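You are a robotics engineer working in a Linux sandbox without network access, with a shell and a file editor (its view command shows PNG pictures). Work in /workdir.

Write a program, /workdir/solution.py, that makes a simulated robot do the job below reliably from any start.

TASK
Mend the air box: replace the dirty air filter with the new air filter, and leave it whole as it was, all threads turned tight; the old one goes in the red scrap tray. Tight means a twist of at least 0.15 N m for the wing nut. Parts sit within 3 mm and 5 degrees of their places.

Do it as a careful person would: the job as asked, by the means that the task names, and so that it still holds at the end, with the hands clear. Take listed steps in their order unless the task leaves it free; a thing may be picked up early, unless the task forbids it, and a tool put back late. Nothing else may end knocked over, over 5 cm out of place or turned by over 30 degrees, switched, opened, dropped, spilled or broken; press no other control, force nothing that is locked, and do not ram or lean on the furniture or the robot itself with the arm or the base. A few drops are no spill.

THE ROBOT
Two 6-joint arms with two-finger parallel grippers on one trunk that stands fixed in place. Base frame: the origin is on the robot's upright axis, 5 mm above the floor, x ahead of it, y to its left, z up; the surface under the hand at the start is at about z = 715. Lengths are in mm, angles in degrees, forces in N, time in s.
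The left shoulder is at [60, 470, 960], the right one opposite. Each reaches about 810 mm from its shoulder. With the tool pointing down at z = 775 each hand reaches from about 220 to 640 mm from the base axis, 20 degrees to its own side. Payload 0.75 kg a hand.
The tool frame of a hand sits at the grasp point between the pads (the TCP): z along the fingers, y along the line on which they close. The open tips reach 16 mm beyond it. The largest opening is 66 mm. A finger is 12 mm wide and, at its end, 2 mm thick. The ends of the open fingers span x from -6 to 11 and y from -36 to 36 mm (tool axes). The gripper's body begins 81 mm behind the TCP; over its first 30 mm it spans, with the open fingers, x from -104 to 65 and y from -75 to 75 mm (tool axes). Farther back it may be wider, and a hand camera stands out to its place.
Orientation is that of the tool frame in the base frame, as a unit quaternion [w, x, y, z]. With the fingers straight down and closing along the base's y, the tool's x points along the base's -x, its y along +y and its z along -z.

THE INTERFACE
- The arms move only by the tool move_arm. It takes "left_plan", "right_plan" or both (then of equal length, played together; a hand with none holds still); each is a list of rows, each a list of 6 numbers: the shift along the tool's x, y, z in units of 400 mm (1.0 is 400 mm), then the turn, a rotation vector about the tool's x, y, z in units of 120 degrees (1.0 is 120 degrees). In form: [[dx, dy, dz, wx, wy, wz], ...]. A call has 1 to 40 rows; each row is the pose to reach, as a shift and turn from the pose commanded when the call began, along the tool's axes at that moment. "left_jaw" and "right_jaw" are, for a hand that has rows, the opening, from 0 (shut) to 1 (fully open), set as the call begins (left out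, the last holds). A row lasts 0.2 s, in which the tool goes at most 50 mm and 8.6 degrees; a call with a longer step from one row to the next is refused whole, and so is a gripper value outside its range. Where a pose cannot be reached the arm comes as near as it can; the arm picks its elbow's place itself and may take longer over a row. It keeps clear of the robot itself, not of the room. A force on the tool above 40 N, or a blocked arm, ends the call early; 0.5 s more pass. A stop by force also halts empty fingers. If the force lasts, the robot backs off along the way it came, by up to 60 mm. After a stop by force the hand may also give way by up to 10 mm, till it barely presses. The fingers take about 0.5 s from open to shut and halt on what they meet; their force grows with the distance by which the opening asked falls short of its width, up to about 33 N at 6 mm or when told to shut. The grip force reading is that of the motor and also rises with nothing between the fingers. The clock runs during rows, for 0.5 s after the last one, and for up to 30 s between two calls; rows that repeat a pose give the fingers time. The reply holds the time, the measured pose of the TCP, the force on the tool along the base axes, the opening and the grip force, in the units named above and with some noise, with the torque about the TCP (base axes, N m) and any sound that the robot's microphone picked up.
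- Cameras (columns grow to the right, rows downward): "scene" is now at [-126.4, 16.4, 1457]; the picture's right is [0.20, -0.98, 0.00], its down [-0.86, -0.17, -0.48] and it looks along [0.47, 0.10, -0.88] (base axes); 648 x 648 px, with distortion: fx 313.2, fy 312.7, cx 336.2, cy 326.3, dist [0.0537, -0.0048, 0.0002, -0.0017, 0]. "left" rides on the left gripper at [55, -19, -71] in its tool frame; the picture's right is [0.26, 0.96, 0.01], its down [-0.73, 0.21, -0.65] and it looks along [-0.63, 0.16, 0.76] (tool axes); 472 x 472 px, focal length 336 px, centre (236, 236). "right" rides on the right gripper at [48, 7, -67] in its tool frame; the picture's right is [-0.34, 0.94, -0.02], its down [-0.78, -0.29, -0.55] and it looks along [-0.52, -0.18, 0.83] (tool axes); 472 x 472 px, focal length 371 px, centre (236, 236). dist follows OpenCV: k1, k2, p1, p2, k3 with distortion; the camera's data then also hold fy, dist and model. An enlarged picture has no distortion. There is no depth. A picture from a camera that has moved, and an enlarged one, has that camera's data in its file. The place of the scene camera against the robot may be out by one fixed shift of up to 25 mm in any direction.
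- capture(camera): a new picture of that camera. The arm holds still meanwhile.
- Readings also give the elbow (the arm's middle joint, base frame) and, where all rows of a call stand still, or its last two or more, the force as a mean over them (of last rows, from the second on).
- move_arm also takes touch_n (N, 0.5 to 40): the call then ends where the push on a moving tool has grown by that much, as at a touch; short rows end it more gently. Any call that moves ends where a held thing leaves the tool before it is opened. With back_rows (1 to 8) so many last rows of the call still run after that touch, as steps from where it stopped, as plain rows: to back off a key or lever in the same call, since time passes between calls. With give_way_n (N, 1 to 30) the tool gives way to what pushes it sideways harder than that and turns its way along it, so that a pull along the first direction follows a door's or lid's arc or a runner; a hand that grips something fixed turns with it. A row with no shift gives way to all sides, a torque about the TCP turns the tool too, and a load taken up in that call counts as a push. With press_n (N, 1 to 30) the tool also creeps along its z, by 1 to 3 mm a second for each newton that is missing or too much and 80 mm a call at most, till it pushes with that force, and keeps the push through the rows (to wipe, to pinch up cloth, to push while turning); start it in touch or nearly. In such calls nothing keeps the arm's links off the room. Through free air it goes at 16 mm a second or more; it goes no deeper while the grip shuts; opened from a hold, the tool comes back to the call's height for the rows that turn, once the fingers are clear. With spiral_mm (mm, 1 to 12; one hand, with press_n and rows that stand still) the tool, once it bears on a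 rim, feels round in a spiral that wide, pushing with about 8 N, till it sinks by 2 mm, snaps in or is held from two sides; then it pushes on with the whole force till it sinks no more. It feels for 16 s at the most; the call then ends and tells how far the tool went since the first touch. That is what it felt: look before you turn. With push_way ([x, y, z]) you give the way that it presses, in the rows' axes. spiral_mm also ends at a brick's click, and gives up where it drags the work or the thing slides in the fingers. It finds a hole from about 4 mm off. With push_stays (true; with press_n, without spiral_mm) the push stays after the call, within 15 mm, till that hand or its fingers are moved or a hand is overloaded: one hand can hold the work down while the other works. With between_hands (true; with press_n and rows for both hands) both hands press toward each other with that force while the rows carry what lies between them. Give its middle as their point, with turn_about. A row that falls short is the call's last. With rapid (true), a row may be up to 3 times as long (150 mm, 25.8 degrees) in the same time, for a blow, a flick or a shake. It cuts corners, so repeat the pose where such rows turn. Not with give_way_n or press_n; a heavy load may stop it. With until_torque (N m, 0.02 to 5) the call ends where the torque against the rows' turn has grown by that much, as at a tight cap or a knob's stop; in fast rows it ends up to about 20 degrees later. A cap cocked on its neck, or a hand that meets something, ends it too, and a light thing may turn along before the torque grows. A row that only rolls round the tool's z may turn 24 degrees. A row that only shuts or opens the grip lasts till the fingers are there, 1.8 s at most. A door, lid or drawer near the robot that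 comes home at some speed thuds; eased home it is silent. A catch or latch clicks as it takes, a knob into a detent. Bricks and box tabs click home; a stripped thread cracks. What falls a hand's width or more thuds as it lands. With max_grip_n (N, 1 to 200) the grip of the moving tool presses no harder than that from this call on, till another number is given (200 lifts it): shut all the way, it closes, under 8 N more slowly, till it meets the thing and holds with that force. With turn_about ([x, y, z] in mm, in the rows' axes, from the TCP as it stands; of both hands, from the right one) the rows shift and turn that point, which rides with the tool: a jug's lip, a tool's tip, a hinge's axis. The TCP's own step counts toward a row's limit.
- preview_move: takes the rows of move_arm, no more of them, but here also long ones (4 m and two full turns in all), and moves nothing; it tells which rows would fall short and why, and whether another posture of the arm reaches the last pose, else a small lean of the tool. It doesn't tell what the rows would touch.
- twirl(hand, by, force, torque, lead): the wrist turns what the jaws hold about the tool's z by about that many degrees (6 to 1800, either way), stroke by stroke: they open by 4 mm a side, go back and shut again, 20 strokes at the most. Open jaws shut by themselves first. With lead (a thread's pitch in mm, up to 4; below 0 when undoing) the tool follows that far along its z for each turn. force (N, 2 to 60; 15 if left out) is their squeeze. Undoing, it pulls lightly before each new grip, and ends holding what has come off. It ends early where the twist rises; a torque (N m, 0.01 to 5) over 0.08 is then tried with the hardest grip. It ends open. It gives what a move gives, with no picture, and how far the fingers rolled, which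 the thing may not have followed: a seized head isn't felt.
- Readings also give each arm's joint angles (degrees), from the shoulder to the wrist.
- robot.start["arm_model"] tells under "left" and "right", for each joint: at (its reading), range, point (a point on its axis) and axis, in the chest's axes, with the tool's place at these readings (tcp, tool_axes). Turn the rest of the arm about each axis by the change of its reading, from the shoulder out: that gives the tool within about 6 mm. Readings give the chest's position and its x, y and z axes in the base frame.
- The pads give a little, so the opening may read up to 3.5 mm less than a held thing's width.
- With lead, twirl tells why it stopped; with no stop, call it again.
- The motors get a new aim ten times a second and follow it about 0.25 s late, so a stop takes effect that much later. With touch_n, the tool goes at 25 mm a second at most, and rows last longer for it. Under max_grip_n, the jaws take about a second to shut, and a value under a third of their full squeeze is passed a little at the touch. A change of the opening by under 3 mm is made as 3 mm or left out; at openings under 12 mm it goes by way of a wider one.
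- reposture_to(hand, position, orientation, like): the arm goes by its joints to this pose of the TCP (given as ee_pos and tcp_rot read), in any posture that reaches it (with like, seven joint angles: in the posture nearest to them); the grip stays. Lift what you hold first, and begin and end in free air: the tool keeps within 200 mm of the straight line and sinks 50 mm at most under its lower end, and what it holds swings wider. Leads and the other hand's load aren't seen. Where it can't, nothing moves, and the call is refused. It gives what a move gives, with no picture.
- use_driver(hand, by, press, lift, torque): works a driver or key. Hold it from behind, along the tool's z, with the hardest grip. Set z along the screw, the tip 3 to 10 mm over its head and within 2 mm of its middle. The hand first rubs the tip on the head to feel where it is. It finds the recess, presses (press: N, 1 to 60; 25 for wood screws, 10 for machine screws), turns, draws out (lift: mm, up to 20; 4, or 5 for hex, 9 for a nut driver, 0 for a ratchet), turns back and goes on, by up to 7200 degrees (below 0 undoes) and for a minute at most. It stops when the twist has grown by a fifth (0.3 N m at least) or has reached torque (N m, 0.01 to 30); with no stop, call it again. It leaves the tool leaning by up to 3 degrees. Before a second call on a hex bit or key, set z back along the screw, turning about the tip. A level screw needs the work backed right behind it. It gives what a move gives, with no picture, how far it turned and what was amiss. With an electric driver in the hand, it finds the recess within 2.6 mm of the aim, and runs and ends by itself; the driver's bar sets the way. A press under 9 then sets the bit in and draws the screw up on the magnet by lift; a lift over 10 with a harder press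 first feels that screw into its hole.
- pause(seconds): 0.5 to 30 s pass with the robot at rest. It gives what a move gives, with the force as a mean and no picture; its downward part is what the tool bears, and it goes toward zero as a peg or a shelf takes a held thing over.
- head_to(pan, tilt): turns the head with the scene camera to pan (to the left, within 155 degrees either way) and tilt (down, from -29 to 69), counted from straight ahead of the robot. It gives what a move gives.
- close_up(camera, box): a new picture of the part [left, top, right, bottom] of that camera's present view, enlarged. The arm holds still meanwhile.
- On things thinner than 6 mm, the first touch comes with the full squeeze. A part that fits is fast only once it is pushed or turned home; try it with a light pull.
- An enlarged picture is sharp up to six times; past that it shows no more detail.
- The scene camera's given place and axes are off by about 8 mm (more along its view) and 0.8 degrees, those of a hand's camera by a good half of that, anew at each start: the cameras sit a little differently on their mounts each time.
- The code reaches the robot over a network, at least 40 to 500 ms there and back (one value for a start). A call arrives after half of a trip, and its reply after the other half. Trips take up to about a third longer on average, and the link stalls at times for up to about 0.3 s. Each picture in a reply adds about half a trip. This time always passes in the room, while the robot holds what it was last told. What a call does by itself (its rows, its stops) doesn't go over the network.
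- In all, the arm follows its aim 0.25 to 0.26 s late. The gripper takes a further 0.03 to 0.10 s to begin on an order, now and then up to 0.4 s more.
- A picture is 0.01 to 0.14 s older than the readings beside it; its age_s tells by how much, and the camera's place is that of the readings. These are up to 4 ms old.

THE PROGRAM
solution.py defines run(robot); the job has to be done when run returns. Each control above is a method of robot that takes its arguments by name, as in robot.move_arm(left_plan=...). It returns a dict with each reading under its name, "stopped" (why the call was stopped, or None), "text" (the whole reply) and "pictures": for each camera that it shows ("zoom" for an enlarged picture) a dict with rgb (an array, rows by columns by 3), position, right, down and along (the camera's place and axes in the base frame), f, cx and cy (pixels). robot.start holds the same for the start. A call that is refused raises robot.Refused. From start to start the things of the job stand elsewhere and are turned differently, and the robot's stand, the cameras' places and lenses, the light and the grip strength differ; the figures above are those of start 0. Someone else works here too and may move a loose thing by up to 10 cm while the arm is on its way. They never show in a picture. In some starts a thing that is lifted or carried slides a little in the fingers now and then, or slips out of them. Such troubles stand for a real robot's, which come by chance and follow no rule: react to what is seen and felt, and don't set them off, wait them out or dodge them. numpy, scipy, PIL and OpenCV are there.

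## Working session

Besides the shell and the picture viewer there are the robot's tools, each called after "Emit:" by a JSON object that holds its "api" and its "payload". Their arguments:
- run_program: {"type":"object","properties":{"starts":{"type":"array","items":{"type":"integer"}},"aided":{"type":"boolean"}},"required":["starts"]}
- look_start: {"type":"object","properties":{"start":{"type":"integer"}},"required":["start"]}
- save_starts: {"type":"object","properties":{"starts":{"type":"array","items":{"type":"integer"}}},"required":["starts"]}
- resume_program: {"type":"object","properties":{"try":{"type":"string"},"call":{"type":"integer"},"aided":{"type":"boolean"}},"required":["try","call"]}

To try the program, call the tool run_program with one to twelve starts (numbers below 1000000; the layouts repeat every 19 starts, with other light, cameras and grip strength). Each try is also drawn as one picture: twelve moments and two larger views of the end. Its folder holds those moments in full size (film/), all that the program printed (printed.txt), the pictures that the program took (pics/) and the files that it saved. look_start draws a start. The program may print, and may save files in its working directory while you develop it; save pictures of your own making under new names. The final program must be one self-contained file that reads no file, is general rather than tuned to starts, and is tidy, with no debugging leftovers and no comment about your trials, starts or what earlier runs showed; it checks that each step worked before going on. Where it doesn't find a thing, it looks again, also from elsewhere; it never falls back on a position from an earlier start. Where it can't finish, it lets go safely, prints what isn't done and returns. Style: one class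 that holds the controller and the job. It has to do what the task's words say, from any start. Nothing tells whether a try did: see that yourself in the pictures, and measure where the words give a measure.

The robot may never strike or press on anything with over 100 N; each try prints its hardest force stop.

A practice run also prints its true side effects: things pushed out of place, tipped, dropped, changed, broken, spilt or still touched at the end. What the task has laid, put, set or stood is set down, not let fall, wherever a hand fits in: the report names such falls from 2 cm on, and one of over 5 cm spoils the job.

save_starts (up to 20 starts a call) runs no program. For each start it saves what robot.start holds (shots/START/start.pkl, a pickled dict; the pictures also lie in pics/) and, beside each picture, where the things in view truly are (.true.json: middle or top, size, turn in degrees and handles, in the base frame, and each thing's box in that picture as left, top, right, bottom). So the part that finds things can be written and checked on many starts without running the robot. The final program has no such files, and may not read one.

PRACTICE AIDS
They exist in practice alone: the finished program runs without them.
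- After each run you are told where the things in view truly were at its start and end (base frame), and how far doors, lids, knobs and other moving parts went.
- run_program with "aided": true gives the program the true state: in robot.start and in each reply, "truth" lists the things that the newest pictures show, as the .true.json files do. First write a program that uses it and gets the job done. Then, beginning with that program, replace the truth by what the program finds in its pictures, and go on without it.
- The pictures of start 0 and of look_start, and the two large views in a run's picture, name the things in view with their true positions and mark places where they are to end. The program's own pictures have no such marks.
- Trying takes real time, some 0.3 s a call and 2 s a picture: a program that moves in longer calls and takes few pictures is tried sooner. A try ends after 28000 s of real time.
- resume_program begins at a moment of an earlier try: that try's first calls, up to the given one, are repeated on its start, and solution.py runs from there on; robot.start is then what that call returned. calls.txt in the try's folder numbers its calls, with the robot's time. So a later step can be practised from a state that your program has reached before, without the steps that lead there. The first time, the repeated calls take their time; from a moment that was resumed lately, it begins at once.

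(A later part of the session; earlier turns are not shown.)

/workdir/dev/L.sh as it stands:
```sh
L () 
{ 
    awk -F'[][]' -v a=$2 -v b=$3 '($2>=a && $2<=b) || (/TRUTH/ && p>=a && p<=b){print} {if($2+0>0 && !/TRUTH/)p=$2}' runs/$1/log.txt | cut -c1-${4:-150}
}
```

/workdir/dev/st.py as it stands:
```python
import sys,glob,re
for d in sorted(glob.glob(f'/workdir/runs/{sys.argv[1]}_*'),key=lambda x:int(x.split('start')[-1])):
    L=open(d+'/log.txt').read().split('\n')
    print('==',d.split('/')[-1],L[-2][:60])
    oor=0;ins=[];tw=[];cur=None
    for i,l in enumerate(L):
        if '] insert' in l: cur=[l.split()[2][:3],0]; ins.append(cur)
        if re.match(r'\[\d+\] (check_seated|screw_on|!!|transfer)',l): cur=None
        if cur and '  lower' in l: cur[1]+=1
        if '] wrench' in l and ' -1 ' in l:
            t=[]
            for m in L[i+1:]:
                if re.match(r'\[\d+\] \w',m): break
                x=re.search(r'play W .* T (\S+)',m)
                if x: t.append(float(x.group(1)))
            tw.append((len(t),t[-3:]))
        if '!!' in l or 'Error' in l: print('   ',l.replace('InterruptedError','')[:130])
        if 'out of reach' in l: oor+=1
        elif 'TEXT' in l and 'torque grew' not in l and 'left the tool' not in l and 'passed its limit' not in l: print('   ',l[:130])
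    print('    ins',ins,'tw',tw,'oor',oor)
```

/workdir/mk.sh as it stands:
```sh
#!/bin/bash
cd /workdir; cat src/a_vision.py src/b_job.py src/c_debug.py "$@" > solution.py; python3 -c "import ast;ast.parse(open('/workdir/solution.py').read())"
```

Emit:
{"api": "run_program", "payload": {"starts": [154,155,156,157,158,159,160,161,162,163,165,166]}}

```text
start 154: the program ran to its end; ended at 1688 s after 948 calls; force stops 0; side effects: none; picture: runs/057_start154/film.png
truly, at the start (base frame, mm): black air box middle [277.0, -25.0, 765.0], turned -94.0 degrees; new air filter middle [411.0, -217.0, 747.0], turned 124.0 degrees; grey air box cover middle [277.0, -25.0, 792.0], turned -94.0 degrees; wing nut middle [282.0, 38.0, 808.0], turned -94.0 degrees; wing nut middle [272.0, -89.0, 808.0], turned -94.0 degrees; scrap top [306.0, 224.0, 723.0], turned -91.0 degrees; red scrap tray middle [306.0, 224.0, 737.0], turned -91.0 degrees; valve spring middle [526.0, -80.0, 738.0], turned -87.0 degrees; T-handle scraper middle [734.0, 245.0, 914.0], turned 162.0 degrees; small rag middle [702.0, -87.0, 897.0], its own corners [[641.0, -57.0, 890.0], [663.0, -131.0, 876.0], [763.0, -117.0, 909.0], [744.0, -38.0, 901.0]], 79% lying open; cream-handled pick middle [730.0, 219.0, 913.0], turned -20.0 degrees; narrow oily rag middle [721.0, 12.0, 900.0], its own corners [[645.0, 1.0, 887.0], [716.0, -65.0, 895.0], [791.0, 20.0, 920.0], [717.0, 86.0, 915.0]], 76% lying open
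truly, at the end (base frame, mm): black air box middle [275.0, -24.0, 765.0], turned -94.0 degrees; grey air box cover middle [275.0, -23.0, 792.0], turned -94.0 degrees; wing nut middle [279.0, 40.0, 808.0], turned -64.0 degrees; wing nut middle [270.0, -88.0, 808.0], turned 10.0 degrees; dirty air filter middle [306.0, 218.0, 751.0], turned -91.0 degrees; scrap top [306.0, 224.0, 723.0], turned -91.0 degrees; yellow cloth middle [262.0, -513.0, 737.0], its own corners [[204.0, -453.0, 720.0], [243.0, -543.0, 720.0], [354.0, -594.0, 720.0], [374.0, -483.0, 729.0]], 24% lying open; air box leaflet middle [520.0, 443.0, 853.0], turned -88.0 degrees; red scrap tray middle [306.0, 224.0, 737.0], turned -91.0 degrees; blue tray middle [488.0, -549.0, 733.0], turned -90.0 degrees
The new filter is in, the box is shut and tight, and the dirty filter is in the scrap tray.

start 155: the program ran to its end; ended at 1433 s after 1093 calls; force stops 0; side effects: none; picture: runs/057_start155/film.png
truly, at the start (base frame, mm): black air box middle [385.0, 147.0, 757.0], turned -157.0 degrees; new air filter middle [422.0, -179.0, 739.0], turned -84.0 degrees; grey air box cover middle [385.0, 147.0, 784.0], turned -157.0 degrees; wing nut middle [444.0, 172.0, 800.0], turned -157.0 degrees; wing nut middle [326.0, 123.0, 800.0], turned -157.0 degrees; scrap top [309.0, 381.0, 715.0], turned -64.0 degrees; air box leaflet middle [506.0, 527.0, 844.0], turned -86.0 degrees; T-handle scraper middle [738.0, 369.0, 905.0], turned 167.0 degrees; red scrap tray middle [309.0, 381.0, 729.0], turned -64.0 degrees; cream-handled pick middle [736.0, 343.0, 904.0], turned -15.0 degrees; valve spring middle [499.0, -22.0, 730.0], turned -113.0 degrees; cylinder head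 middle [778.0, 499.0, 951.0], turned -100.0 degrees; narrow oily rag middle [738.0, 140.0, 892.0], its own corners [[663.0, 125.0, 879.0], [738.0, 63.0, 887.0], [807.0, 152.0, 912.0], [730.0, 213.0, 907.0]], 76% lying open; low wooden stool middle [803.0, 454.0, 806.0], turned -100.0 degrees
truly, at the end (base frame, mm): black air box middle [384.0, 150.0, 757.0], turned -158.0 degrees; grey air box cover middle [384.0, 150.0, 784.0], turned -158.0 degrees; wing nut middle [443.0, 175.0, 800.0], turned -49.0 degrees; wing nut middle [324.0, 126.0, 800.0], turned -55.0 degrees; dirty air filter middle [313.0, 391.0, 743.0], turned 117.0 degrees; scrap top [309.0, 381.0, 715.0], turned -64.0 degrees; red scrap tray middle [309.0, 381.0, 729.0], turned -64.0 degrees; air box leaflet middle [506.0, 527.0, 844.0], turned -86.0 degrees; yellow cloth middle [315.0, -414.0, 728.0], its own corners [[253.0, -357.0, 712.0], [298.0, -444.0, 712.0], [411.0, -488.0, 712.0], [424.0, -376.0, 721.0]], 24% lying open; T-handle scraper middle [738.0, 369.0, 905.0], turned 167.0 degrees
Starting over, as the new filter has moved.
Starting over, as the new filter slipped out of the fingers.
The new filter is in, the box is shut and tight, and the dirty filter is in the scrap tray.

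start 156: the program ran to its end; ended at 1552 s after 924 calls; force stops 0; side effects: none; picture: runs/057_start156/film.png
truly, at the start (base frame, mm): black air box middle [404.0, 36.0, 763.0], turned -160.0 degrees; new air filter middle [416.0, -225.0, 745.0], turned 11.0 degrees; grey air box cover middle [404.0, 36.0, 790.0], turned -160.0 degrees; wing nut middle [464.0, 57.0, 805.0], turned -160.0 degrees; wing nut middle [344.0, 14.0, 805.0], turned -160.0 degrees; scrap top [347.0, 324.0, 721.0], turned -66.0 degrees; valve spring middle [589.0, -47.0, 736.0], turned -94.0 degrees; red scrap tray middle [347.0, 324.0, 734.0], turned -66.0 degrees; small rag middle [768.0, -44.0, 895.0], its own corners [[706.0, -16.0, 887.0], [729.0, -89.0, 874.0], [829.0, -73.0, 906.0], [808.0, 5.0, 898.0]], 79% lying open; T-handle scraper middle [794.0, 259.0, 911.0], turned 178.0 degrees; yellow cloth middle [338.0, -481.0, 734.0], its own corners [[279.0, -421.0, 718.0], [320.0, -510.0, 718.0], [431.0, -559.0, 718.0], [449.0, -448.0, 727.0]], 24% lying open; air box leaflet middle [572.0, 497.0, 850.0], turned -87.0 degrees; narrow oily rag middle [784.0, 55.0, 898.0], its own corners [[708.0, 43.0, 884.0], [781.0, -22.0, 893.0], [854.0, 64.0, 918.0], [779.0, 129.0, 913.0]], 76% lying open; cream-handled pick middle [798.0, 232.0, 910.0], turned -4.0 degrees
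truly, at the end (base frame, mm): black air box middle [402.0, 38.0, 763.0], turned -160.0 degrees; grey air box cover middle [403.0, 38.0, 790.0], turned -160.0 degrees; wing nut middle [397.0, 321.0, 727.0], turned 132.0 degrees; wing nut middle [280.0, -67.0, 725.0], turned 90.0 degrees; dirty air filter middle [340.0, 322.0, 749.0], turned 119.0 degrees; scrap top [347.0, 324.0, 721.0], turned -66.0 degrees; yellow cloth middle [338.0, -481.0, 734.0], its own corners [[279.0, -421.0, 718.0], [320.0, -510.0, 718.0], [431.0, -559.0, 718.0], [449.0, -448.0, 727.0]], 24% lying open; red scrap tray middle [347.0, 324.0, 734.0], turned -66.0 degrees; air box leaflet middle [572.0, 497.0, 850.0], turned -87.0 degrees
Starting over, as the first wing nut slipped out of the fingers.
Starting over, as the first wing nut lies otherwise than planned for.
Starting over, as the first wing nut is not where it was.
Starting over, as the first wing nut lies otherwise than planned for.
Starting over, as the first wing nut is not where it was.
Starting over, as the first wing nut lies otherwise than planned for.
Starting over, as the first wing nut is not where it was.
Starting over, as the first wing nut is not where it was.
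Starting over, as the first wing nut is not where it was.
Starting over, as the first wing nut is not where it was.
Stopped, as it failed too often. Not done: tighten the first wing nut; tighten the second wing nut; leave the box where it stood.

start 157: the program ran to its end; ended at 1878 s after 1100 calls; force stops 0; side effects: none; picture: runs/057_start157/film.png
truly, at the start (base frame, mm): black air box middle [456.0, -77.0, 770.0], turned -99.0 degrees; new air filter middle [579.0, -272.0, 753.0], turned 57.0 degrees; grey air box cover middle [456.0, -77.0, 798.0], turned -99.0 degrees; wing nut middle [466.0, -14.0, 813.0], turned -99.0 degrees; wing nut middle [445.0, -140.0, 813.0], turned -99.0 degrees; scrap top [314.0, 257.0, 729.0], turned -38.0 degrees; red scrap tray middle [314.0, 257.0, 742.0], turned -38.0 degrees
truly, at the end (base frame, mm): black air box middle [456.0, -82.0, 770.0], turned -106.0 degrees; new air filter middle [457.0, -82.0, 767.0], turned 74.0 degrees; grey air box cover middle [457.0, -83.0, 798.0], turned -106.0 degrees; wing nut middle [474.0, -21.0, 813.0], turned 24.0 degrees; wing nut middle [438.0, -144.0, 813.0], turned 35.0 degrees; dirty air filter middle [320.0, 253.0, 757.0], turned -39.0 degrees; scrap top [315.0, 257.0, 729.0], turned -38.0 degrees; air box leaflet middle [544.0, 396.0, 858.0], turned -78.0 degrees; red scrap tray middle [315.0, 257.0, 742.0], turned -38.0 degrees; yellow cloth middle [474.0, -578.0, 742.0], its own corners [[405.0, -531.0, 726.0], [461.0, -611.0, 726.0], [580.0, -638.0, 726.0], [577.0, -525.0, 735.0]], 24% lying open
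The new filter is in, the box is shut and tight, and the dirty filter is in the scrap tray.

start 158: the program ran to its end; ended at 1267 s after 915 calls; force stops 0; side effects: none; picture: runs/057_start158/film.png
truly, at the start (base frame, mm): black air box middle [286.0, -2.0, 768.0], turned -97.0 degrees; new air filter middle [490.0, -265.0, 750.0], turned -78.0 degrees; grey air box cover middle [286.0, -2.0, 795.0], turned -97.0 degrees; wing nut middle [294.0, 61.0, 811.0], turned -97.0 degrees; wing nut middle [278.0, -66.0, 811.0], turned -97.0 degrees; scrap top [307.0, 310.0, 726.0], turned -92.0 degrees; red scrap tray middle [307.0, 310.0, 740.0], turned -92.0 degrees; valve spring middle [580.0, -85.0, 741.0], turned -47.0 degrees; small rag middle [719.0, -70.0, 900.0], its own corners [[658.0, -39.0, 893.0], [679.0, -114.0, 879.0], [779.0, -101.0, 912.0], [761.0, -22.0, 903.0]], 79% lying open; air box leaflet middle [544.0, 434.0, 855.0], turned -90.0 degrees; T-handle scraper middle [767.0, 265.0, 916.0], turned 179.0 degrees
truly, at the end (base frame, mm): black air box middle [283.0, -2.0, 768.0], turned -97.0 degrees; grey air box cover middle [284.0, -2.0, 795.0], turned -97.0 degrees; wing nut middle [291.0, 61.0, 811.0], turned 115.0 degrees; wing nut middle [275.0, -66.0, 811.0], turned 15.0 degrees; dirty air filter middle [307.0, 305.0, 754.0], turned -93.0 degrees; scrap top [307.0, 310.0, 726.0], turned -92.0 degrees; yellow cloth middle [274.0, -491.0, 739.0], its own corners [[217.0, -430.0, 723.0], [255.0, -520.0, 723.0], [364.0, -573.0, 723.0], [386.0, -462.0, 732.0]], 24% lying open; red scrap tray middle [307.0, 310.0, 740.0], turned -92.0 degrees; air box leaflet middle [544.0, 434.0, 855.0], turned -90.0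 degrees; blue tray middle [499.0, -530.0, 736.0], turned -91.0 degrees
The new filter is in, the box is shut and tight, and the dirty filter is in the scrap tray.

start 159: the program ran to its end; ended at 1674 s after 1096 calls; force stops 0; side effects: none; picture: runs/057_start159/film.png
truly, at the start (base frame, mm): black air box middle [362.0, -64.0, 772.0], turned -131.0 degrees; new air filter middle [573.0, -310.0, 755.0], turned 31.0 degrees; grey air box cover middle [362.0, -64.0, 800.0], turned -131.0 degrees; wing nut middle [404.0, -16.0, 815.0], turned -131.0 degrees; wing nut middle [320.0, -112.0, 815.0], turned -131.0 degrees; scrap top [337.0, 257.0, 731.0], turned -58.0 degrees; red scrap tray middle [337.0, 257.0, 744.0], turned -58.0 degrees
truly, at the end (base frame, mm): black air box middle [362.0, -66.0, 772.0], turned -131.0 degrees; new air filter middle [362.0, -66.0, 769.0], turned 51.0 degrees; grey air box cover middle [362.0, -65.0, 800.0], turned -131.0 degrees; wing nut middle [404.0, -18.0, 815.0], turned 21.0 degrees; wing nut middle [320.0, -114.0, 815.0], turned 11.0 degrees; dirty air filter middle [333.0, 261.0, 754.0], turned 121.0 degrees; scrap top [337.0, 257.0, 731.0], turned -58.0 degrees; red scrap tray middle [337.0, 257.0, 744.0], turned -58.0 degrees; air box leaflet middle [544.0, 364.0, 860.0], turned -83.0 degrees; yellow cloth middle [380.0, -612.0, 744.0], its own corners [[316.0, -558.0, 728.0], [365.0, -643.0, 728.0], [480.0, -683.0, 728.0], [488.0, -570.0, 736.0]], 24% lying open
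Starting over, as the dirty filter slipped out of the fingers.
The new filter is in, the box is shut and tight, and the dirty filter is in the scrap tray.

start 160: the program ran to its end; ended at 1681 s after 969 calls; force stops 0; side effects: none; picture: runs/057_start160/film.png
truly, at the start (base frame, mm): black air box middle [294.0, 41.0, 763.0], turned -90.0 degrees; new air filter middle [468.0, -157.0, 745.0], turned 173.0 degrees; grey air box cover middle [294.0, 41.0, 790.0], turned -90.0 degrees; wing nut middle [294.0, 105.0, 806.0], turned -90.0 degrees; wing nut middle [294.0, -23.0, 806.0], turned -90.0 degrees; scrap top [288.0, 320.0, 721.0], turned -80.0 degrees; red scrap tray middle [288.0, 320.0, 735.0], turned -80.0 degrees; air box leaflet middle [482.0, 445.0, 850.0], turned -81.0 degrees; T-handle scraper middle [739.0, 263.0, 912.0], turned 179.0 degrees; cream-handled pick middle [743.0, 237.0, 911.0], turned -4.0 degrees; cylinder head middle [752.0, 398.0, 957.0], turned -88.0 degrees; narrow oily rag middle [732.0, 54.0, 898.0], its own corners [[658.0, 34.0, 885.0], [737.0, -23.0, 893.0], [801.0, 71.0, 918.0], [719.0, 127.0, 913.0]], 76% lying open
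truly, at the end (base frame, mm): black air box middle [293.0, 38.0, 763.0], turned -90.0 degrees; grey air box cover middle [293.0, 38.0, 791.0], turned -90.0 degrees; wing nut middle [293.0, 102.0, 806.0], turned -33.0 degrees; wing nut middle [292.0, -26.0, 806.0], turned 171.0 degrees; dirty air filter middle [287.0, 311.0, 749.0], turned -80.0 degrees; scrap top [288.0, 320.0, 721.0], turned -80.0 degrees; air box leaflet middle [482.0, 445.0, 850.0], turned -81.0 degrees; red scrap tray middle [288.0, 320.0, 735.0], turned -80.0 degrees; yellow cloth middle [345.0, -525.0, 735.0], its own corners [[279.0, -473.0, 718.0], [330.0, -557.0, 718.0], [446.0, -594.0, 718.0], [451.0, -481.0, 727.0]], 24% lying open
The new filter is in, the box is shut and tight, and the dirty filter is in the scrap tray.

start 161: the program ran to its end; ended at 1413 s after 1001 calls; force stops 0; side effects: none; picture: runs/057_start161/film.png
truly, at the start (base frame, mm): black air box middle [382.0, 104.0, 772.0], turned -101.0 degrees; new air filter middle [574.0, -206.0, 754.0], turned -7.0 degrees; grey air box cover middle [382.0, 104.0, 799.0], turned -101.0 degrees; wing nut middle [394.0, 167.0, 815.0], turned -101.0 degrees; wing nut middle [370.0, 41.0, 815.0], turned -101.0 degrees; scrap top [382.0, 321.0, 730.0], turned -103.0 degrees; red scrap tray middle [382.0, 321.0, 744.0], turned -103.0 degrees; valve spring middle [618.0, -79.0, 745.0], turned -117.0 degrees; T-handle scraper middle [830.0, 253.0, 921.0], turned 177.0 degrees; air box leaflet middle [608.0, 507.0, 860.0], turned -89.0 degrees
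truly, at the end (base frame, mm): black air box middle [377.0, 109.0, 772.0], turned -101.0 degrees; grey air box cover middle [377.0, 110.0, 799.0], turned -101.0 degrees; wing nut middle [390.0, 172.0, 815.0], turned 124.0 degrees; wing nut middle [365.0, 47.0, 815.0], turned 107.0 degrees; dirty air filter middle [383.0, 323.0, 758.0], turned -103.0 degrees; scrap top [382.0, 321.0, 730.0], turned -103.0 degrees; red scrap tray middle [382.0, 321.0, 744.0], turned -103.0 degrees; yellow cloth middle [357.0, -476.0, 744.0], its own corners [[299.0, -416.0, 727.0], [339.0, -506.0, 727.0], [449.0, -557.0, 727.0], [469.0, -446.0, 736.0]], 24% lying open; air box leaflet middle [608.0, 507.0, 860.0], turned -89.0 degrees
The new filter is in, the box is shut and tight, and the dirty filter is in the scrap tray.

start 162: the program ran to its end; ended at 1543 s after 998 calls; force stops 0; side effects: none; picture: runs/057_start162/film.png
truly, at the start (base frame, mm): black air box middle [442.0, 124.0, 761.0], turned -52.0 degrees; new air filter middle [489.0, -133.0, 744.0], turned 36.0 degrees; grey air box cover middle [442.0, 124.0, 789.0], turned -52.0 degrees; wing nut middle [403.0, 174.0, 804.0], turned -52.0 degrees; wing nut middle [482.0, 73.0, 804.0], turned -52.0 degrees; scrap top [304.0, 337.0, 720.0], turned -86.0 degrees; air box leaflet middle [532.0, 495.0, 848.0], turned -85.0 degrees; red scrap tray middle [304.0, 337.0, 733.0], turned -86.0 degrees; T-handle scraper middle [765.0, 321.0, 910.0], turned -176.0 degrees; cylinder head middle [767.0, 456.0, 955.0], turned -83.0 degrees; valve spring middle [620.0, -76.0, 735.0], turned -27.0 degrees; cream-handled pick middle [771.0, 295.0, 909.0], turned 1.0 degrees; small rag middle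 [768.0, 17.0, 893.0], its own corners [[703.0, 40.0, 886.0], [734.0, -31.0, 873.0], [831.0, -6.0, 905.0], [803.0, 70.0, 897.0]], 79% lying open; low wooden stool middle [804.0, 420.0, 811.0], turned -83.0 degrees; narrow oily rag middle [774.0, 118.0, 897.0], its own corners [[700.0, 98.0, 883.0], [779.0, 41.0, 891.0], [843.0, 133.0, 917.0], [762.0, 190.0, 911.0]], 76% lying open
truly, at the end (base frame, mm): black air box middle [434.0, 128.0, 761.0], turned -52.0 degrees; grey air box cover middle [434.0, 127.0, 789.0], turned -53.0 degrees; wing nut middle [394.0, 178.0, 804.0], turned 142.0 degrees; wing nut middle [473.0, 77.0, 805.0], turned -87.0 degrees; dirty air filter middle [306.0, 337.0, 748.0], turned -86.0 degrees; scrap top [304.0, 337.0, 720.0], turned -86.0 degrees; red scrap tray middle [304.0, 337.0, 733.0], turned -86.0 degrees; air box leaflet middle [532.0, 495.0, 848.0], turned -85.0 degrees; yellow cloth middle [382.0, -459.0, 733.0], its own corners [[317.0, -405.0, 717.0], [366.0, -490.0, 717.0], [482.0, -528.0, 717.0], [489.0, -415.0, 725.0]], 24% lying open
The new filter is in, the box is shut and tight, and the dirty filter is in the scrap tray.

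start 163: the program ran to its end; ended at 1786 s after 1030 calls; force stops 0; side effects: none; picture: runs/057_start163/film.png
truly, at the start (base frame, mm): black air box middle [431.0, -178.0, 758.0], turned -102.0 degrees; new air filter middle [372.0, -407.0, 741.0], turned 97.0 degrees; grey air box cover middle [431.0, -178.0, 786.0], turned -102.0 degrees; wing nut middle [445.0, -116.0, 801.0], turned -102.0 degrees; wing nut middle [418.0, -241.0, 801.0], turned -102.0 degrees; scrap top [442.0, 89.0, 717.0], turned -100.0 degrees; valve spring middle [541.0, -394.0, 732.0], turned -151.0 degrees; red scrap tray middle [442.0, 89.0, 730.0], turned -100.0 degrees; small rag middle [760.0, -328.0, 890.0], its own corners [[705.0, -288.0, 883.0], [714.0, -365.0, 870.0], [815.0, -367.0, 902.0], [809.0, -286.0, 894.0]], 79% lying open; narrow oily rag middle [795.0, -232.0, 894.0], its own corners [[718.0, -231.0, 880.0], [778.0, -308.0, 888.0], [865.0, -236.0, 914.0], [803.0, -159.0, 908.0]], 76% lying open
truly, at the end (base frame, mm): black air box middle [427.0, -180.0, 758.0], turned -103.0 degrees; new air filter middle [428.0, -179.0, 755.0], turned 77.0 degrees; grey air box cover middle [428.0, -180.0, 786.0], turned -103.0 degrees; wing nut middle [441.0, -118.0, 801.0], turned 98.0 degrees; wing nut middle [413.0, -243.0, 801.0], turned 120.0 degrees; dirty air filter middle [440.0, 95.0, 745.0], turned -100.0 degrees; scrap top [442.0, 89.0, 717.0], turned -100.0 degrees; valve spring middle [541.0, -394.0, 732.0], turned -151.0 degrees; yellow cloth middle [258.0, -678.0, 730.0], its own corners [[211.0, -609.0, 714.0], [235.0, -704.0, 714.0], [336.0, -772.0, 714.0], [373.0, -666.0, 722.0]], 24% lying open
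Starting over, as the second wing nut lies otherwise than planned for.
The new filter is in, the box is shut and tight, and the dirty filter is in the scrap tray.

start 165: the program ran to its end; ended at 1421 s after 1026 calls; force stops 1, the hardest at 40 N; side effects: none; picture: runs/057_start165/film.png
truly, at the start (base frame, mm): black air box middle [454.0, 52.0, 768.0], turned -42.0 degrees; new air filter middle [595.0, -163.0, 750.0], turned 98.0 degrees; grey air box cover middle [454.0, 52.0, 795.0], turned -42.0 degrees; wing nut middle [406.0, 95.0, 811.0], turned -42.0 degrees; wing nut middle [501.0, 9.0, 811.0], turned -42.0 degrees; scrap top [332.0, 340.0, 726.0], turned -73.0 degrees; red scrap tray middle [332.0, 340.0, 740.0], turned -73.0 degrees
truly, at the end (base frame, mm): black air box middle [452.0, 56.0, 768.0], turned -40.0 degrees; grey air box cover middle [453.0, 55.0, 795.0], turned -40.0 degrees; wing nut middle [403.0, 97.0, 811.0], turned 52.0 degrees; wing nut middle [501.0, 15.0, 811.0], turned -94.0 degrees; dirty air filter middle [334.0, 342.0, 754.0], turned -72.0 degrees; scrap top [332.0, 340.0, 726.0], turned -73.0 degrees; red scrap tray middle [332.0, 340.0, 740.0], turned -73.0 degrees; air box leaflet middle [537.0, 494.0, 855.0], turned -76.0 degrees; yellow cloth middle [493.0, -465.0, 739.0], its own corners [[424.0, -418.0, 723.0], [481.0, -498.0, 723.0], [600.0, -524.0, 723.0], [596.0, -411.0, 732.0]], 24% lying open
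Starting over, as the new filter has moved.
The new filter is in, the box is shut and tight, and the dirty filter is in the scrap tray.

start 166: the program ran to its end; ended at 1307 s after 982 calls; force stops 0; side effects: none; picture: runs/057_start166/film.png
truly, at the start (base frame, mm): black air box middle [383.0, -7.0, 771.0], turned -93.0 degrees; new air filter middle [486.0, -223.0, 754.0], turned 29.0 degrees; grey air box cover middle [383.0, -7.0, 799.0], turned -93.0 degrees; wing nut middle [387.0, 57.0, 814.0], turned -93.0 degrees; wing nut middle [380.0, -70.0, 814.0], turned -93.0 degrees; scrap top [389.0, 236.0, 730.0], turned -64.0 degrees; red scrap tray middle [389.0, 236.0, 743.0], turned -64.0 degrees; valve spring middle [660.0, -128.0, 745.0], turned -46.0 degrees
truly, at the end (base frame, mm): black air box middle [380.0, -6.0, 771.0], turned -93.0 degrees; grey air box cover middle [380.0, -6.0, 799.0], turned -93.0 degrees; wing nut middle [383.0, 58.0, 814.0], turned 119.0 degrees; wing nut middle [377.0, -70.0, 814.0], turned 11.0 degrees; dirty air filter middle [393.0, 236.0, 758.0], turned -65.0 degrees; scrap top [389.0, 236.0, 730.0], turned -64.0 degrees; yellow cloth middle [415.0, -540.0, 743.0], its own corners [[352.0, -485.0, 727.0], [398.0, -571.0, 727.0], [513.0, -612.0, 727.0], [523.0, -500.0, 736.0]], 24% lying open; red scrap tray middle [389.0, 236.0, 743.0], turned -64.0 degrees; air box leaflet middle [598.0, 398.0, 859.0], turned -85.0 degrees
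The new filter is in, the box is shut and tight, and the dirty filter is in the scrap tray.
```

View /workdir/runs/057_start156/film.png

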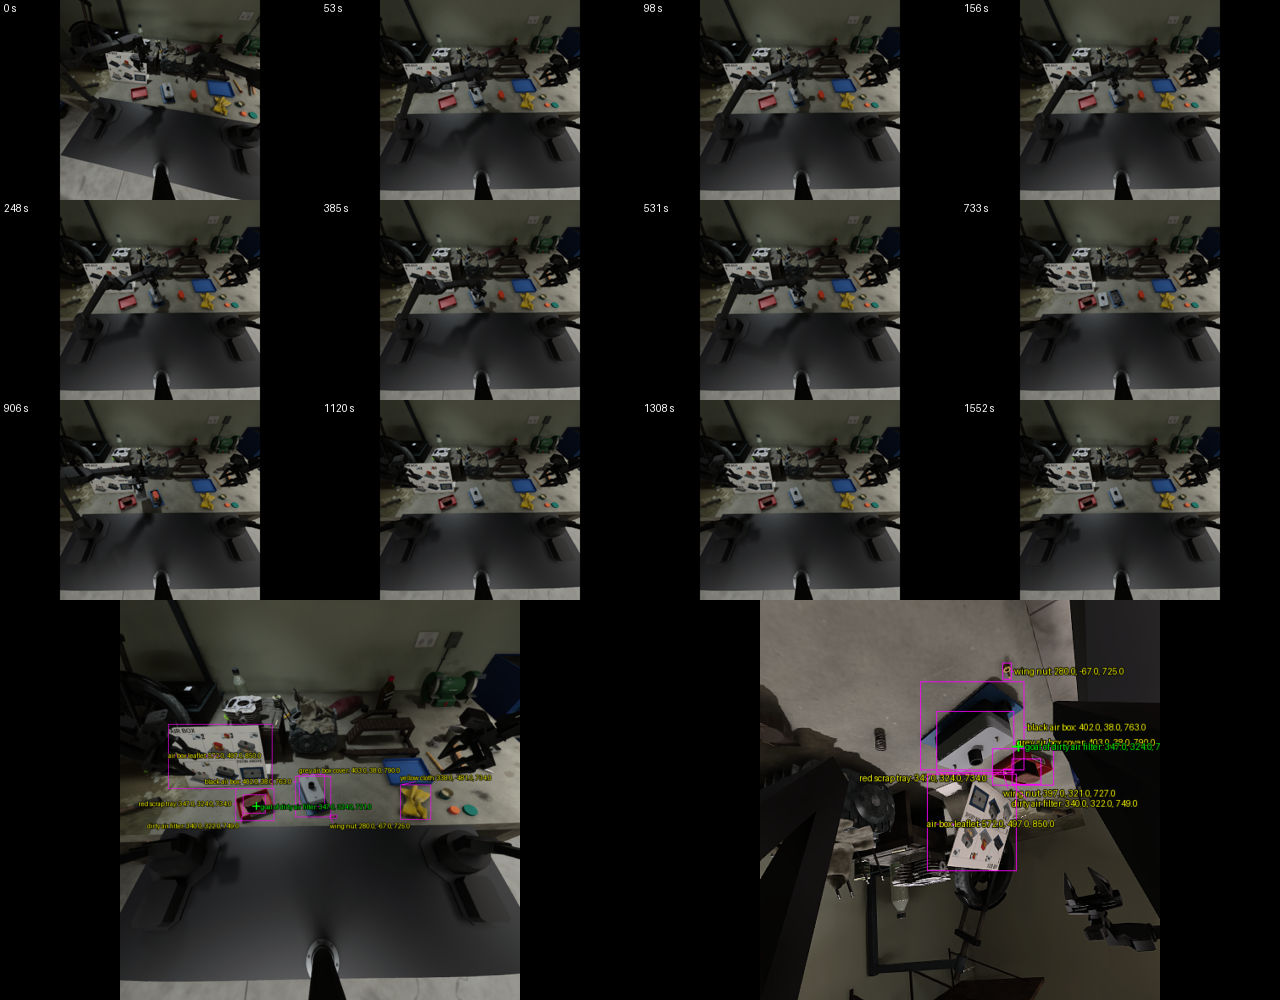

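```bash
cd /workdir; grep -n -i "stop\|left the" runs/057_start165/calls.txt | grep -v "torque" | cut -c1-260 | head; echo; grep -n -i "left the" runs/057_start156/calls.txt | cut -c1-260; tail -5 runs/057_start156/calls.txt | cut -c1-200; ls runs/057_start156/pics | tail -30 | tr '\n' ' '
```

```text
920 1542.0 s move_arm
921 1546.5 s move_arm
922 1549.4 s reposture_to
923 1551.2 s move_arm
924 1551.8 s capture
965_zoom.json 965_zoom.png 966_zoom.json 966_zoom.png 967_zoom.json 967_zoom.png 968_zoom.json 968_zoom.png 969_zoom.json 969_zoom.png 970_zoom.json 970_zoom.png 971_zoom.json 971_zoom.png 972_zoom.json 972_zoom.png 973_zoom.json 973_zoom.png 974_zoom.json 974_zoom.png 975_zoom.json 975_zoom.png 976_zoom.json 976_zoom.png 977_zoom.json 977_zoom.png 981_left.json 981_left.png 988_left.json 988_left.png 
```

```bash
cd /workdir; ./mk.sh
```

```text
(no output)
```

Emit:
{"api": "run_program", "payload": {"starts": [156,165], "aided": true}}

```text
start 156: the program ran to its end; ended at 1859 s after 1051 calls; force stops 0; side effects: none; picture: runs/058_start156/film.png
truly, at the start (base frame, mm): black air box middle [404.0, 36.0, 763.0], turned -160.0 degrees; new air filter middle [416.0, -225.0, 745.0], turned 11.0 degrees; grey air box cover middle [404.0, 36.0, 790.0], turned -160.0 degrees; wing nut middle [464.0, 57.0, 805.0], turned -160.0 degrees; wing nut middle [344.0, 14.0, 805.0], turned -160.0 degrees; scrap top [347.0, 324.0, 721.0], turned -66.0 degrees; valve spring middle [589.0, -47.0, 736.0], turned -94.0 degrees; red scrap tray middle [347.0, 324.0, 734.0], turned -66.0 degrees; small rag middle [768.0, -44.0, 895.0], its own corners [[706.0, -16.0, 887.0], [729.0, -89.0, 874.0], [829.0, -73.0, 906.0], [808.0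, 5.0, 898.0]], 79% lying open; T-handle scraper middle [794.0, 259.0, 911.0], turned 178.0 degrees; yellow cloth middle [338.0, -481.0, 734.0], its own corners [[279.0, -421.0, 718.0], [320.0, -510.0, 718.0], [431.0, -559.0, 718.0], [449.0, -448.0, 727.0]], 24% lying open; air box leaflet middle [572.0, 497.0, 850.0], turned -87.0 degrees; narrow oily rag middle [784.0, 55.0, 898.0], its own corners [[708.0, 43.0, 884.0], [781.0, -22.0, 893.0], [854.0, 64.0, 918.0], [779.0, 129.0, 913.0]], 76% lying open; cream-handled pick middle [798.0, 232.0, 910.0], turned -4.0 degrees
truly, at the end (base frame, mm): black air box middle [391.0, 56.0, 763.0], turned -148.0 degrees; grey air box cover middle [392.0, 55.0, 790.0], turned -148.0 degrees; wing nut middle [445.0, 90.0, 805.0], turned 24.0 degrees; wing nut middle [336.0, 22.0, 805.0], turned 132.0 degrees; dirty air filter middle [352.0, 325.0, 749.0], turned 113.0 degrees; scrap top [347.0, 324.0, 721.0], turned -66.0 degrees; yellow cloth middle [338.0, -481.0, 734.0], its own corners [[279.0, -421.0, 718.0], [320.0, -510.0, 718.0], [431.0, -559.0, 718.0], [449.0, -448.0, 727.0]], 24% lying open; red scrap tray middle [347.0, 324.0, 734.0], turned -66.0 degrees; air box leaflet middle [572.0, 497.0, 850.0], turned -87.0 degrees

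start 165: the program ran to its end; ended at 1455 s after 1053 calls; force stops 2, the hardest at 41 N; side effects: none; picture: runs/058_start165/film.png
truly, at the start (base frame, mm): black air box middle [454.0, 52.0, 768.0], turned -42.0 degrees; new air filter middle [595.0, -163.0, 750.0], turned 98.0 degrees; grey air box cover middle [454.0, 52.0, 795.0], turned -42.0 degrees; wing nut middle [406.0, 95.0, 811.0], turned -42.0 degrees; wing nut middle [501.0, 9.0, 811.0], turned -42.0 degrees; scrap top [332.0, 340.0, 726.0], turned -73.0 degrees; red scrap tray middle [332.0, 340.0, 740.0], turned -73.0 degrees
truly, at the end (base frame, mm): black air box middle [454.0, 54.0, 768.0], turned -39.0 degrees; grey air box cover middle [454.0, 54.0, 795.0], turned -39.0 degrees; wing nut middle [403.0, 94.0, 811.0], turned 52.0 degrees; wing nut middle [504.0, 15.0, 811.0], turned -96.0 degrees; dirty air filter middle [334.0, 343.0, 754.0], turned -72.0 degrees; scrap top [332.0, 340.0, 726.0], turned -73.0 degrees; red scrap tray middle [332.0, 340.0, 740.0], turned -73.0 degrees; air box leaflet middle [537.0, 494.0, 855.0], turned -76.0 degrees; yellow cloth middle [493.0, -465.0, 739.0], its own corners [[424.0, -418.0, 723.0], [481.0, -498.0, 723.0], [600.0, -524.0, 723.0], [596.0, -411.0, 732.0]], 24% lying open
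```

```bash
cd /workdir; cp final_057.py solution.py; python3 dev/st.py 058; for s in 156 165; do echo == $s; grep "move SL\|working_place\|slide_box\|  route\|PRINT" runs/058_start$s/log.txt | cut -c1-200; done
```

```text
== 058_start156 [1051] END real 2281 cpu 81 mem 332
    ins [['new', 1], ['cov', 1], ['fir', 1], ['sec', 6]] tw [(10, [0.42, 0.46, 0.51]), (7, [0.45, 0.42, 0.53])] oor 0
== 058_start165 [1053] END real 1781 cpu 90 mem 320
    [673] !! transfer ('the first wing nut slipped out of the fingers') 
    ins [['new', 1], ['cov', 1], ['fir', 1], ['sec', 1]] tw [(14, [0.44, 0.49, 0.47]), (11, [0.46, 0.47, 0.48])] oor 0
== 156
[40]   working_place [404 39.6 718 20.4 0] [404 39.6 718 20.4 0] [None, None, array([370., 170.,  15.]), array([330., 500.,  15.]), array([320., 580.,  15.])]
[40]   route first wing nut left lean 0 [330 500 718 15 0] table
[166]   route first wing nut left lean 0 [330 500 717.4 -165 0] table
[182]   route second wing nut right lean 0 [280 -70 717.4 90 0] table
[315]   route second wing nut left lean 0 [280 -60 718.3 -90 0] table
[330]   route cover left lean 0 [370 170 718.3 15 0] table
[375]   route dirty filter left lean 0 [342.5 325.8 722 -65.2 0] tray
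[431]   route new filter right lean 14 [404 41.4 732.3 20.6 0] box
[528]   route cover left lean 0 [403.9 41.3 758.3 20.6 0] box
[611]   route first wing nut left lean 0 [464 64.7 804.3 -129.2 0] box
[798]   route second wing nut left lean 0 [346.4 20.8 802.8 -38 0] box
[1051] PRINT The new filter is in, the box is shut and tight, and the dirty filter is in the scrap tray.
== 165
[40]   working_place [453.4 53.1 721.2 137.9 0] [403.4 103.1 721.2 137.9 0] [None, array([350., -20., 120.]), array([320., 570.,  90.]), array([530., 140., 165.]), array([290., 720.,  90.])]
[40] slide_box left t 66.4
[57]   move SL [20.9, -20.7, -7.0] [0.38, 0.45, -0.02] [405.7 96.5 820.7 -135.3 1.2] [3.9 -2.7 0.3]
[63]   working_place [407.6 100.4 722.1 139.4 0] [407.6 100.4 722.1 139.4 0] [None, array([360., -10., 135.]), array([320., 570.,  90.]), array([290., 210., 180.]), array([540., 150.,  90.])]
[63]   route first wing nut left lean 0 [290 210 722.1 180 0] table
[176]   route first wing nut left lean 0 [280 200 722 -90 0] table
[191]   route second wing nut left lean 0 [540 150 722 90 0] table
[309]   route second wing nut left lean 0 [540 140 721.7 -105 0] table
[324]   route cover left lean 0 [320 570 721.7 90 0] table
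[365]   route dirty filter left lean 0 [331.2 341.1 725.2 106.7 0] tray
[418]   route new filter right lean 14 [350 -30 721.7 105 0] table
[459]   route new filter left lean 0 [406.7 102.3 735.7 139.6 0] box
[545]   route cover left lean 0 [406.7 102.3 761.7 139.6 0] box
[622]   route first wing nut left lean 0 [357.8 143.3 807.7 -115.1 0] box
[673] PRINT Starting over, as the first wing nut slipped out of the fingers.
[840]   route second wing nut left lean 0 [454.1 60.8 809.7 -40.5 0] box
[1022] slide_box left t 1398.5
[1042]   move SL [-26.4, 29.1, 4.5] [-0.33, -0.41, -0.01] [447.7 52.3 821.2 -137.7 1.3] [-4 3.6 -0.9]
[1053] PRINT The new filter is in, the box is shut and tight, and the dirty filter is in the scrap tray.
```

```bash
cd /workdir; awk '{print $4}' runs/057_start156/calls.txt | uniq -c | awk '{n+=$1; if ($2=="close_up" && $1>8) print n-$1+1, $0}' | head -40; ls runs/057_start156/pics | grep "left.png" | tail -40 | tr '\n' ' '; cat dev/mont.py
```

```text
409      15 close_up
496      15 close_up
579      15 close_up
624      21 close_up
674      60 close_up
767      21 close_up
821      15 close_up
847      15 close_up
873      42 close_up
358_left.png 370_left.png 375_left.png 377_left.png 391_left.png 403_left.png 409_left.png 418_left.png 420_left.png 422_left.png 437_left.png 457_left.png 566_left.png 568_left.png 581_left.png 623_left.png 633_left.png 652_left.png 657_left.png 680_left.png 704_left.png 711_left.png 723_left.png 731_left.png 795_left.png 803_left.png 814_left.png 817_left.png 826_left.png 851_left.png 858_left.png 869_left.png 872_left.png 882_left.png 901_left.png 908_left.png 928_left.png 935_left.png 981_left.png 988_left.png import sys,cv2,numpy as np
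def mont(files,out,cols=3,size=None,labels=True):
    ims=[cv2.imread(f) if isinstance(f,str) else f for f in files]
    if size is None: size=max(i.shape[1] for i in ims)
    r=[]
    for f,i in zip(files,ims):
        s=size/max(i.shape[:2]); j=cv2.resize(i,None,fx=s,fy=s,interpolation=cv2.INTER_AREA if s<1 else cv2.INTER_CUBIC)
        c=np.zeros((size,size,3),np.uint8); c[:j.shape[0],:j.shape[1]]=j[:size,:size]
        if labels and isinstance(f,str): cv2.putText(c,'/'.join(f.split('/')[-3:])[-40:],(3,14),0,0.45,(0,255,255),1)
        r.append(c)
    while len(r)%cols: r.append(np.zeros_like(r[0]))
    cv2.imwrite(out,np.vstack([np.hstack(r[i:i+cols]) for i in range(0,len(r),cols)]))
if __name__=='__main__':
    mont(sys.argv[4:],sys.argv[1],int(sys.argv[2]),int(sys.argv[3]))
```

```bash
cd /workdir; . dev/L.sh; grep -n "passed its limit" runs/058_start165/log.txt | cut -c1-200; L 058_start165 640 700 170 | grep -v "registered\|wfit\|match_held"
```

```text
302:[640]   TEXT stopped in row 1 (left hand): the force on the tool passed its limit at 41 N (the readings are from after the stop); the commanded pose is now the measured one ['stopped in row 1 (lef
514:[1043]   TEXT stopped in row 5 (left hand): the force on the tool passed its limit at 40 N (the readings are from after the stop); the commanded pose is now the measured one ['stopped in row 5 (le
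[640]   TEXT stopped in row 1 (left hand): the force on the tool passed its limit at 41 N (the readings are from after the stop); the commanded pose is now the measured o
[640]   grip 12.5 31.8 [279.2 204.3 737.7]
[641] insert first wing nut left t 855.1
[644]   #166 sight_hold_firstnut l q 0.87 [5.7 0.5 17.6 0.9 179.5] chg [1.9 0.5 -1 0 -0.6 0.9] 
[644]   sight_hold True [5.9 0.5 -0.9] tilt [0 -0.5]
[646]   observe True [5.7 0.5 38.8 104.5 1] true [4.2 1.1 39.1 -75 1] link [-2.1 2.9 1]
[650]   observe True [0 0.2 34.7 105.6 0.4] true [-2.2 1 35.1 -74 1] link [-1.7 2.8 1.2]
[663]   settle poor [-1 -1 -0.2 0.3 -0.1 -0.2]
[665]   observe True [-0.7 -1.2 8.4 105.3 0.3] true [-2.3 -0.4 8.1 -75 1] link [-2 2.6 1.5]
[669]   observe True [0 -0.2 7.9 105 0.1] true [-1.5 0.2 8.1 -75 1] link [-1.8 2.6 1.6]
[671]   lower 0.1 xy [-1.1 1.2] [-2.6, 3.4, 6.9]
[673]   TEXT stopped in row 5 (left hand): the held thing left the tool; the commanded pose is now the measured one ['stopped in row 5 (left hand): the held thing left th
[673] !! transfer InterruptedError('the first wing nut slipped out of the fingers') 
      TRUTH [('black air box', [407.0, 101.0, 768.0], -40.0, 0), ('new air filter', [407.0, 100.0, 764.0], 139.0, 0), ('grey air box cover', [408.0, 100.0, 795.0], -40.0,
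[673] PRINT Starting over, as the first wing nut slipped out of the fingers.
[676] find first wing nut left t 897.2
[689]   #197 examine_firstnut slr q 0.93 [357 144 808 -113.4 0.8] chg [-1.2 4 2.5 -0.9 0.2 -9.2] 
[689]   find box [1 -0.1 0.3 106.7 0.8] true [-0.1 0.1 0.1 -74 0]
[689] fasten first wing nut left t 905.4
[692]   #198 sight_airbox l q 0.92 [408 102.2 721.8 139.2 1] chg [1.4 0.1 0.1 1 0.2 -0.7] 
[692]   #199 sight_firstnut l q 0.88 [359.7 141.7 806.6 -114.6 0] chg [-0.5 0.9 -1.7 0 0 -1.3] 
[696]   #200 sight_airbox l q 0.86 [407.6 98 722.1 139.2 0.4] chg [-1 -1 -0.2 0.1 0.4 0] 
[696]   #201 sight_firstnut l q 0.96 [359.9 140.7 807 -115.1 0.1] chg [-0.1 1.2 -1.5 -0.1 -0.1 -0.5] 
```

```bash
cd /workdir; . dev/L.sh; L 058_start156 815 945 170 | grep -v "registered\|wfit\|match_held\|sight_hold_" | head -90
```

```text
[815]   grip 12.5 31.2 [282.2 -60.6 735]
[816] insert second wing nut left t 1418.9
[819]   sight_hold True [3.4 -0.1 -1.1] tilt [0 -0.6]
[821]   observe True [-1.4 0.6 42.8 -60.5 0.4] true [0.3 -1.3 41.1 -60 1] link [-2.1 0.9 0.6]
[830]   observe True [0.7 0.3 7.6 -60.3 0.2] true [2.5 -1 6.1 -60 1] link [-1.8 1.1 0.4]
[832]   lower 4.9 xy [-0.3 -0.4] [2.2, -1.6, 11.9]
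[838]   sight_hold True [3.2 -0.3 -1.2] tilt [0 -0.8]
[838]   start_thread False
[845]   observe True [0.4 0.9 8 -60.5 0.2] true [1.6 -0.7 7.1 -59 1] link [-1.9 1.4 0.6]
[848]   observe True [0.2 -0.5 8.8 -60.7 0.1] true [2.2 -2 7.1 -59 1] link [-1.9 1.2 0.6]
[850]   lower 5.3 xy [0.1 -1.2] [0.1, -1.6, 11.9]
[856]   sight_hold True [3.3 0.2 -1.4] tilt [0 -0.5]
[856]   start_thread False
[861]   observe True [-1.3 0.3 7.7 -61.2 0.3] true [1.3 -1.6 7.1 -72 1] link [-3.3 0.5 0.2]
[867]   observe True [0.6 -0.4 8.1 -60.5 0] true [3.1 -2.3 7.1 -71 1] link [-2.9 0.5 0.1]
[869]   lower 5.5 xy [0.2 -0.5] [-4.7, 6.7, 9.1]
[875]   sight_hold True [3.1 0.3 -1.4] tilt [0.1 1.1]
[875]   start_thread False
[885]   observe True [2.4 -0.8 6.3 -60 0.4] true [4.4 -1.8 5.1 -59 2] link [-2.3 0.6 -1.5]
[888]   observe True [1.4 -1 8.3 -60.3 0.2] true [3.1 -2.3 7.1 -59 1] link [-2.2 0.3 -1.8]
[890]   lower 5.9 xy [-0.9 -0.1] [-3.9, 6.9, 9.7]
[897]   sight_hold True [2.3 -0.3 1.4] tilt [-0.1 3.8]
[897]   start_thread False
[903]   observe True [1 1.3 9.8 -60 0.9] true [2 0.2 9.1 -55 2] link [-2.4 0.8 0.6]
[907]   lower 5.1 xy [1.5 -1.7] [2.4, -3.8, 12.4]
[913]   sight_hold True [2.2 -0.3 1] tilt [-0.2 4.1]
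[913]   start_thread False
[920]   observe True [-0.6 1.7 8.1 -59.5 0.1] true [1 0.6 7.1 -54 3] link [-2.4 1.2 0.9]
[922]   lower 1.0 xy [-0.7 -1.3] [4.5, -7.0, 10.3]
[927]   start_thread True
[929] screw_on second wing nut left t 1626.6
[932]   #284 sight_secondnu l q 0.97 [343.5 22.2 802.9 -69.7 0] chg [0.6 0.3 0.3 0 0 0.1] 
[937]   spin -180 q6 -98.7 o 29.5 T 0.05 F [-2.1, 2.3, 6.7] [343 21.2 822.9]
[940]   #285 sight_secondnu l q 0.97 [344 21.9 802.7 110.4 0.1] chg [0.5 0.8 0.9 0.1 -0.1 -0.6] 
[944]   spin -180 q6 -98.4 o 29.5 T 0.12 F [-1.2, -1.6, 9.1] [342.6 19.7 821.9]
```

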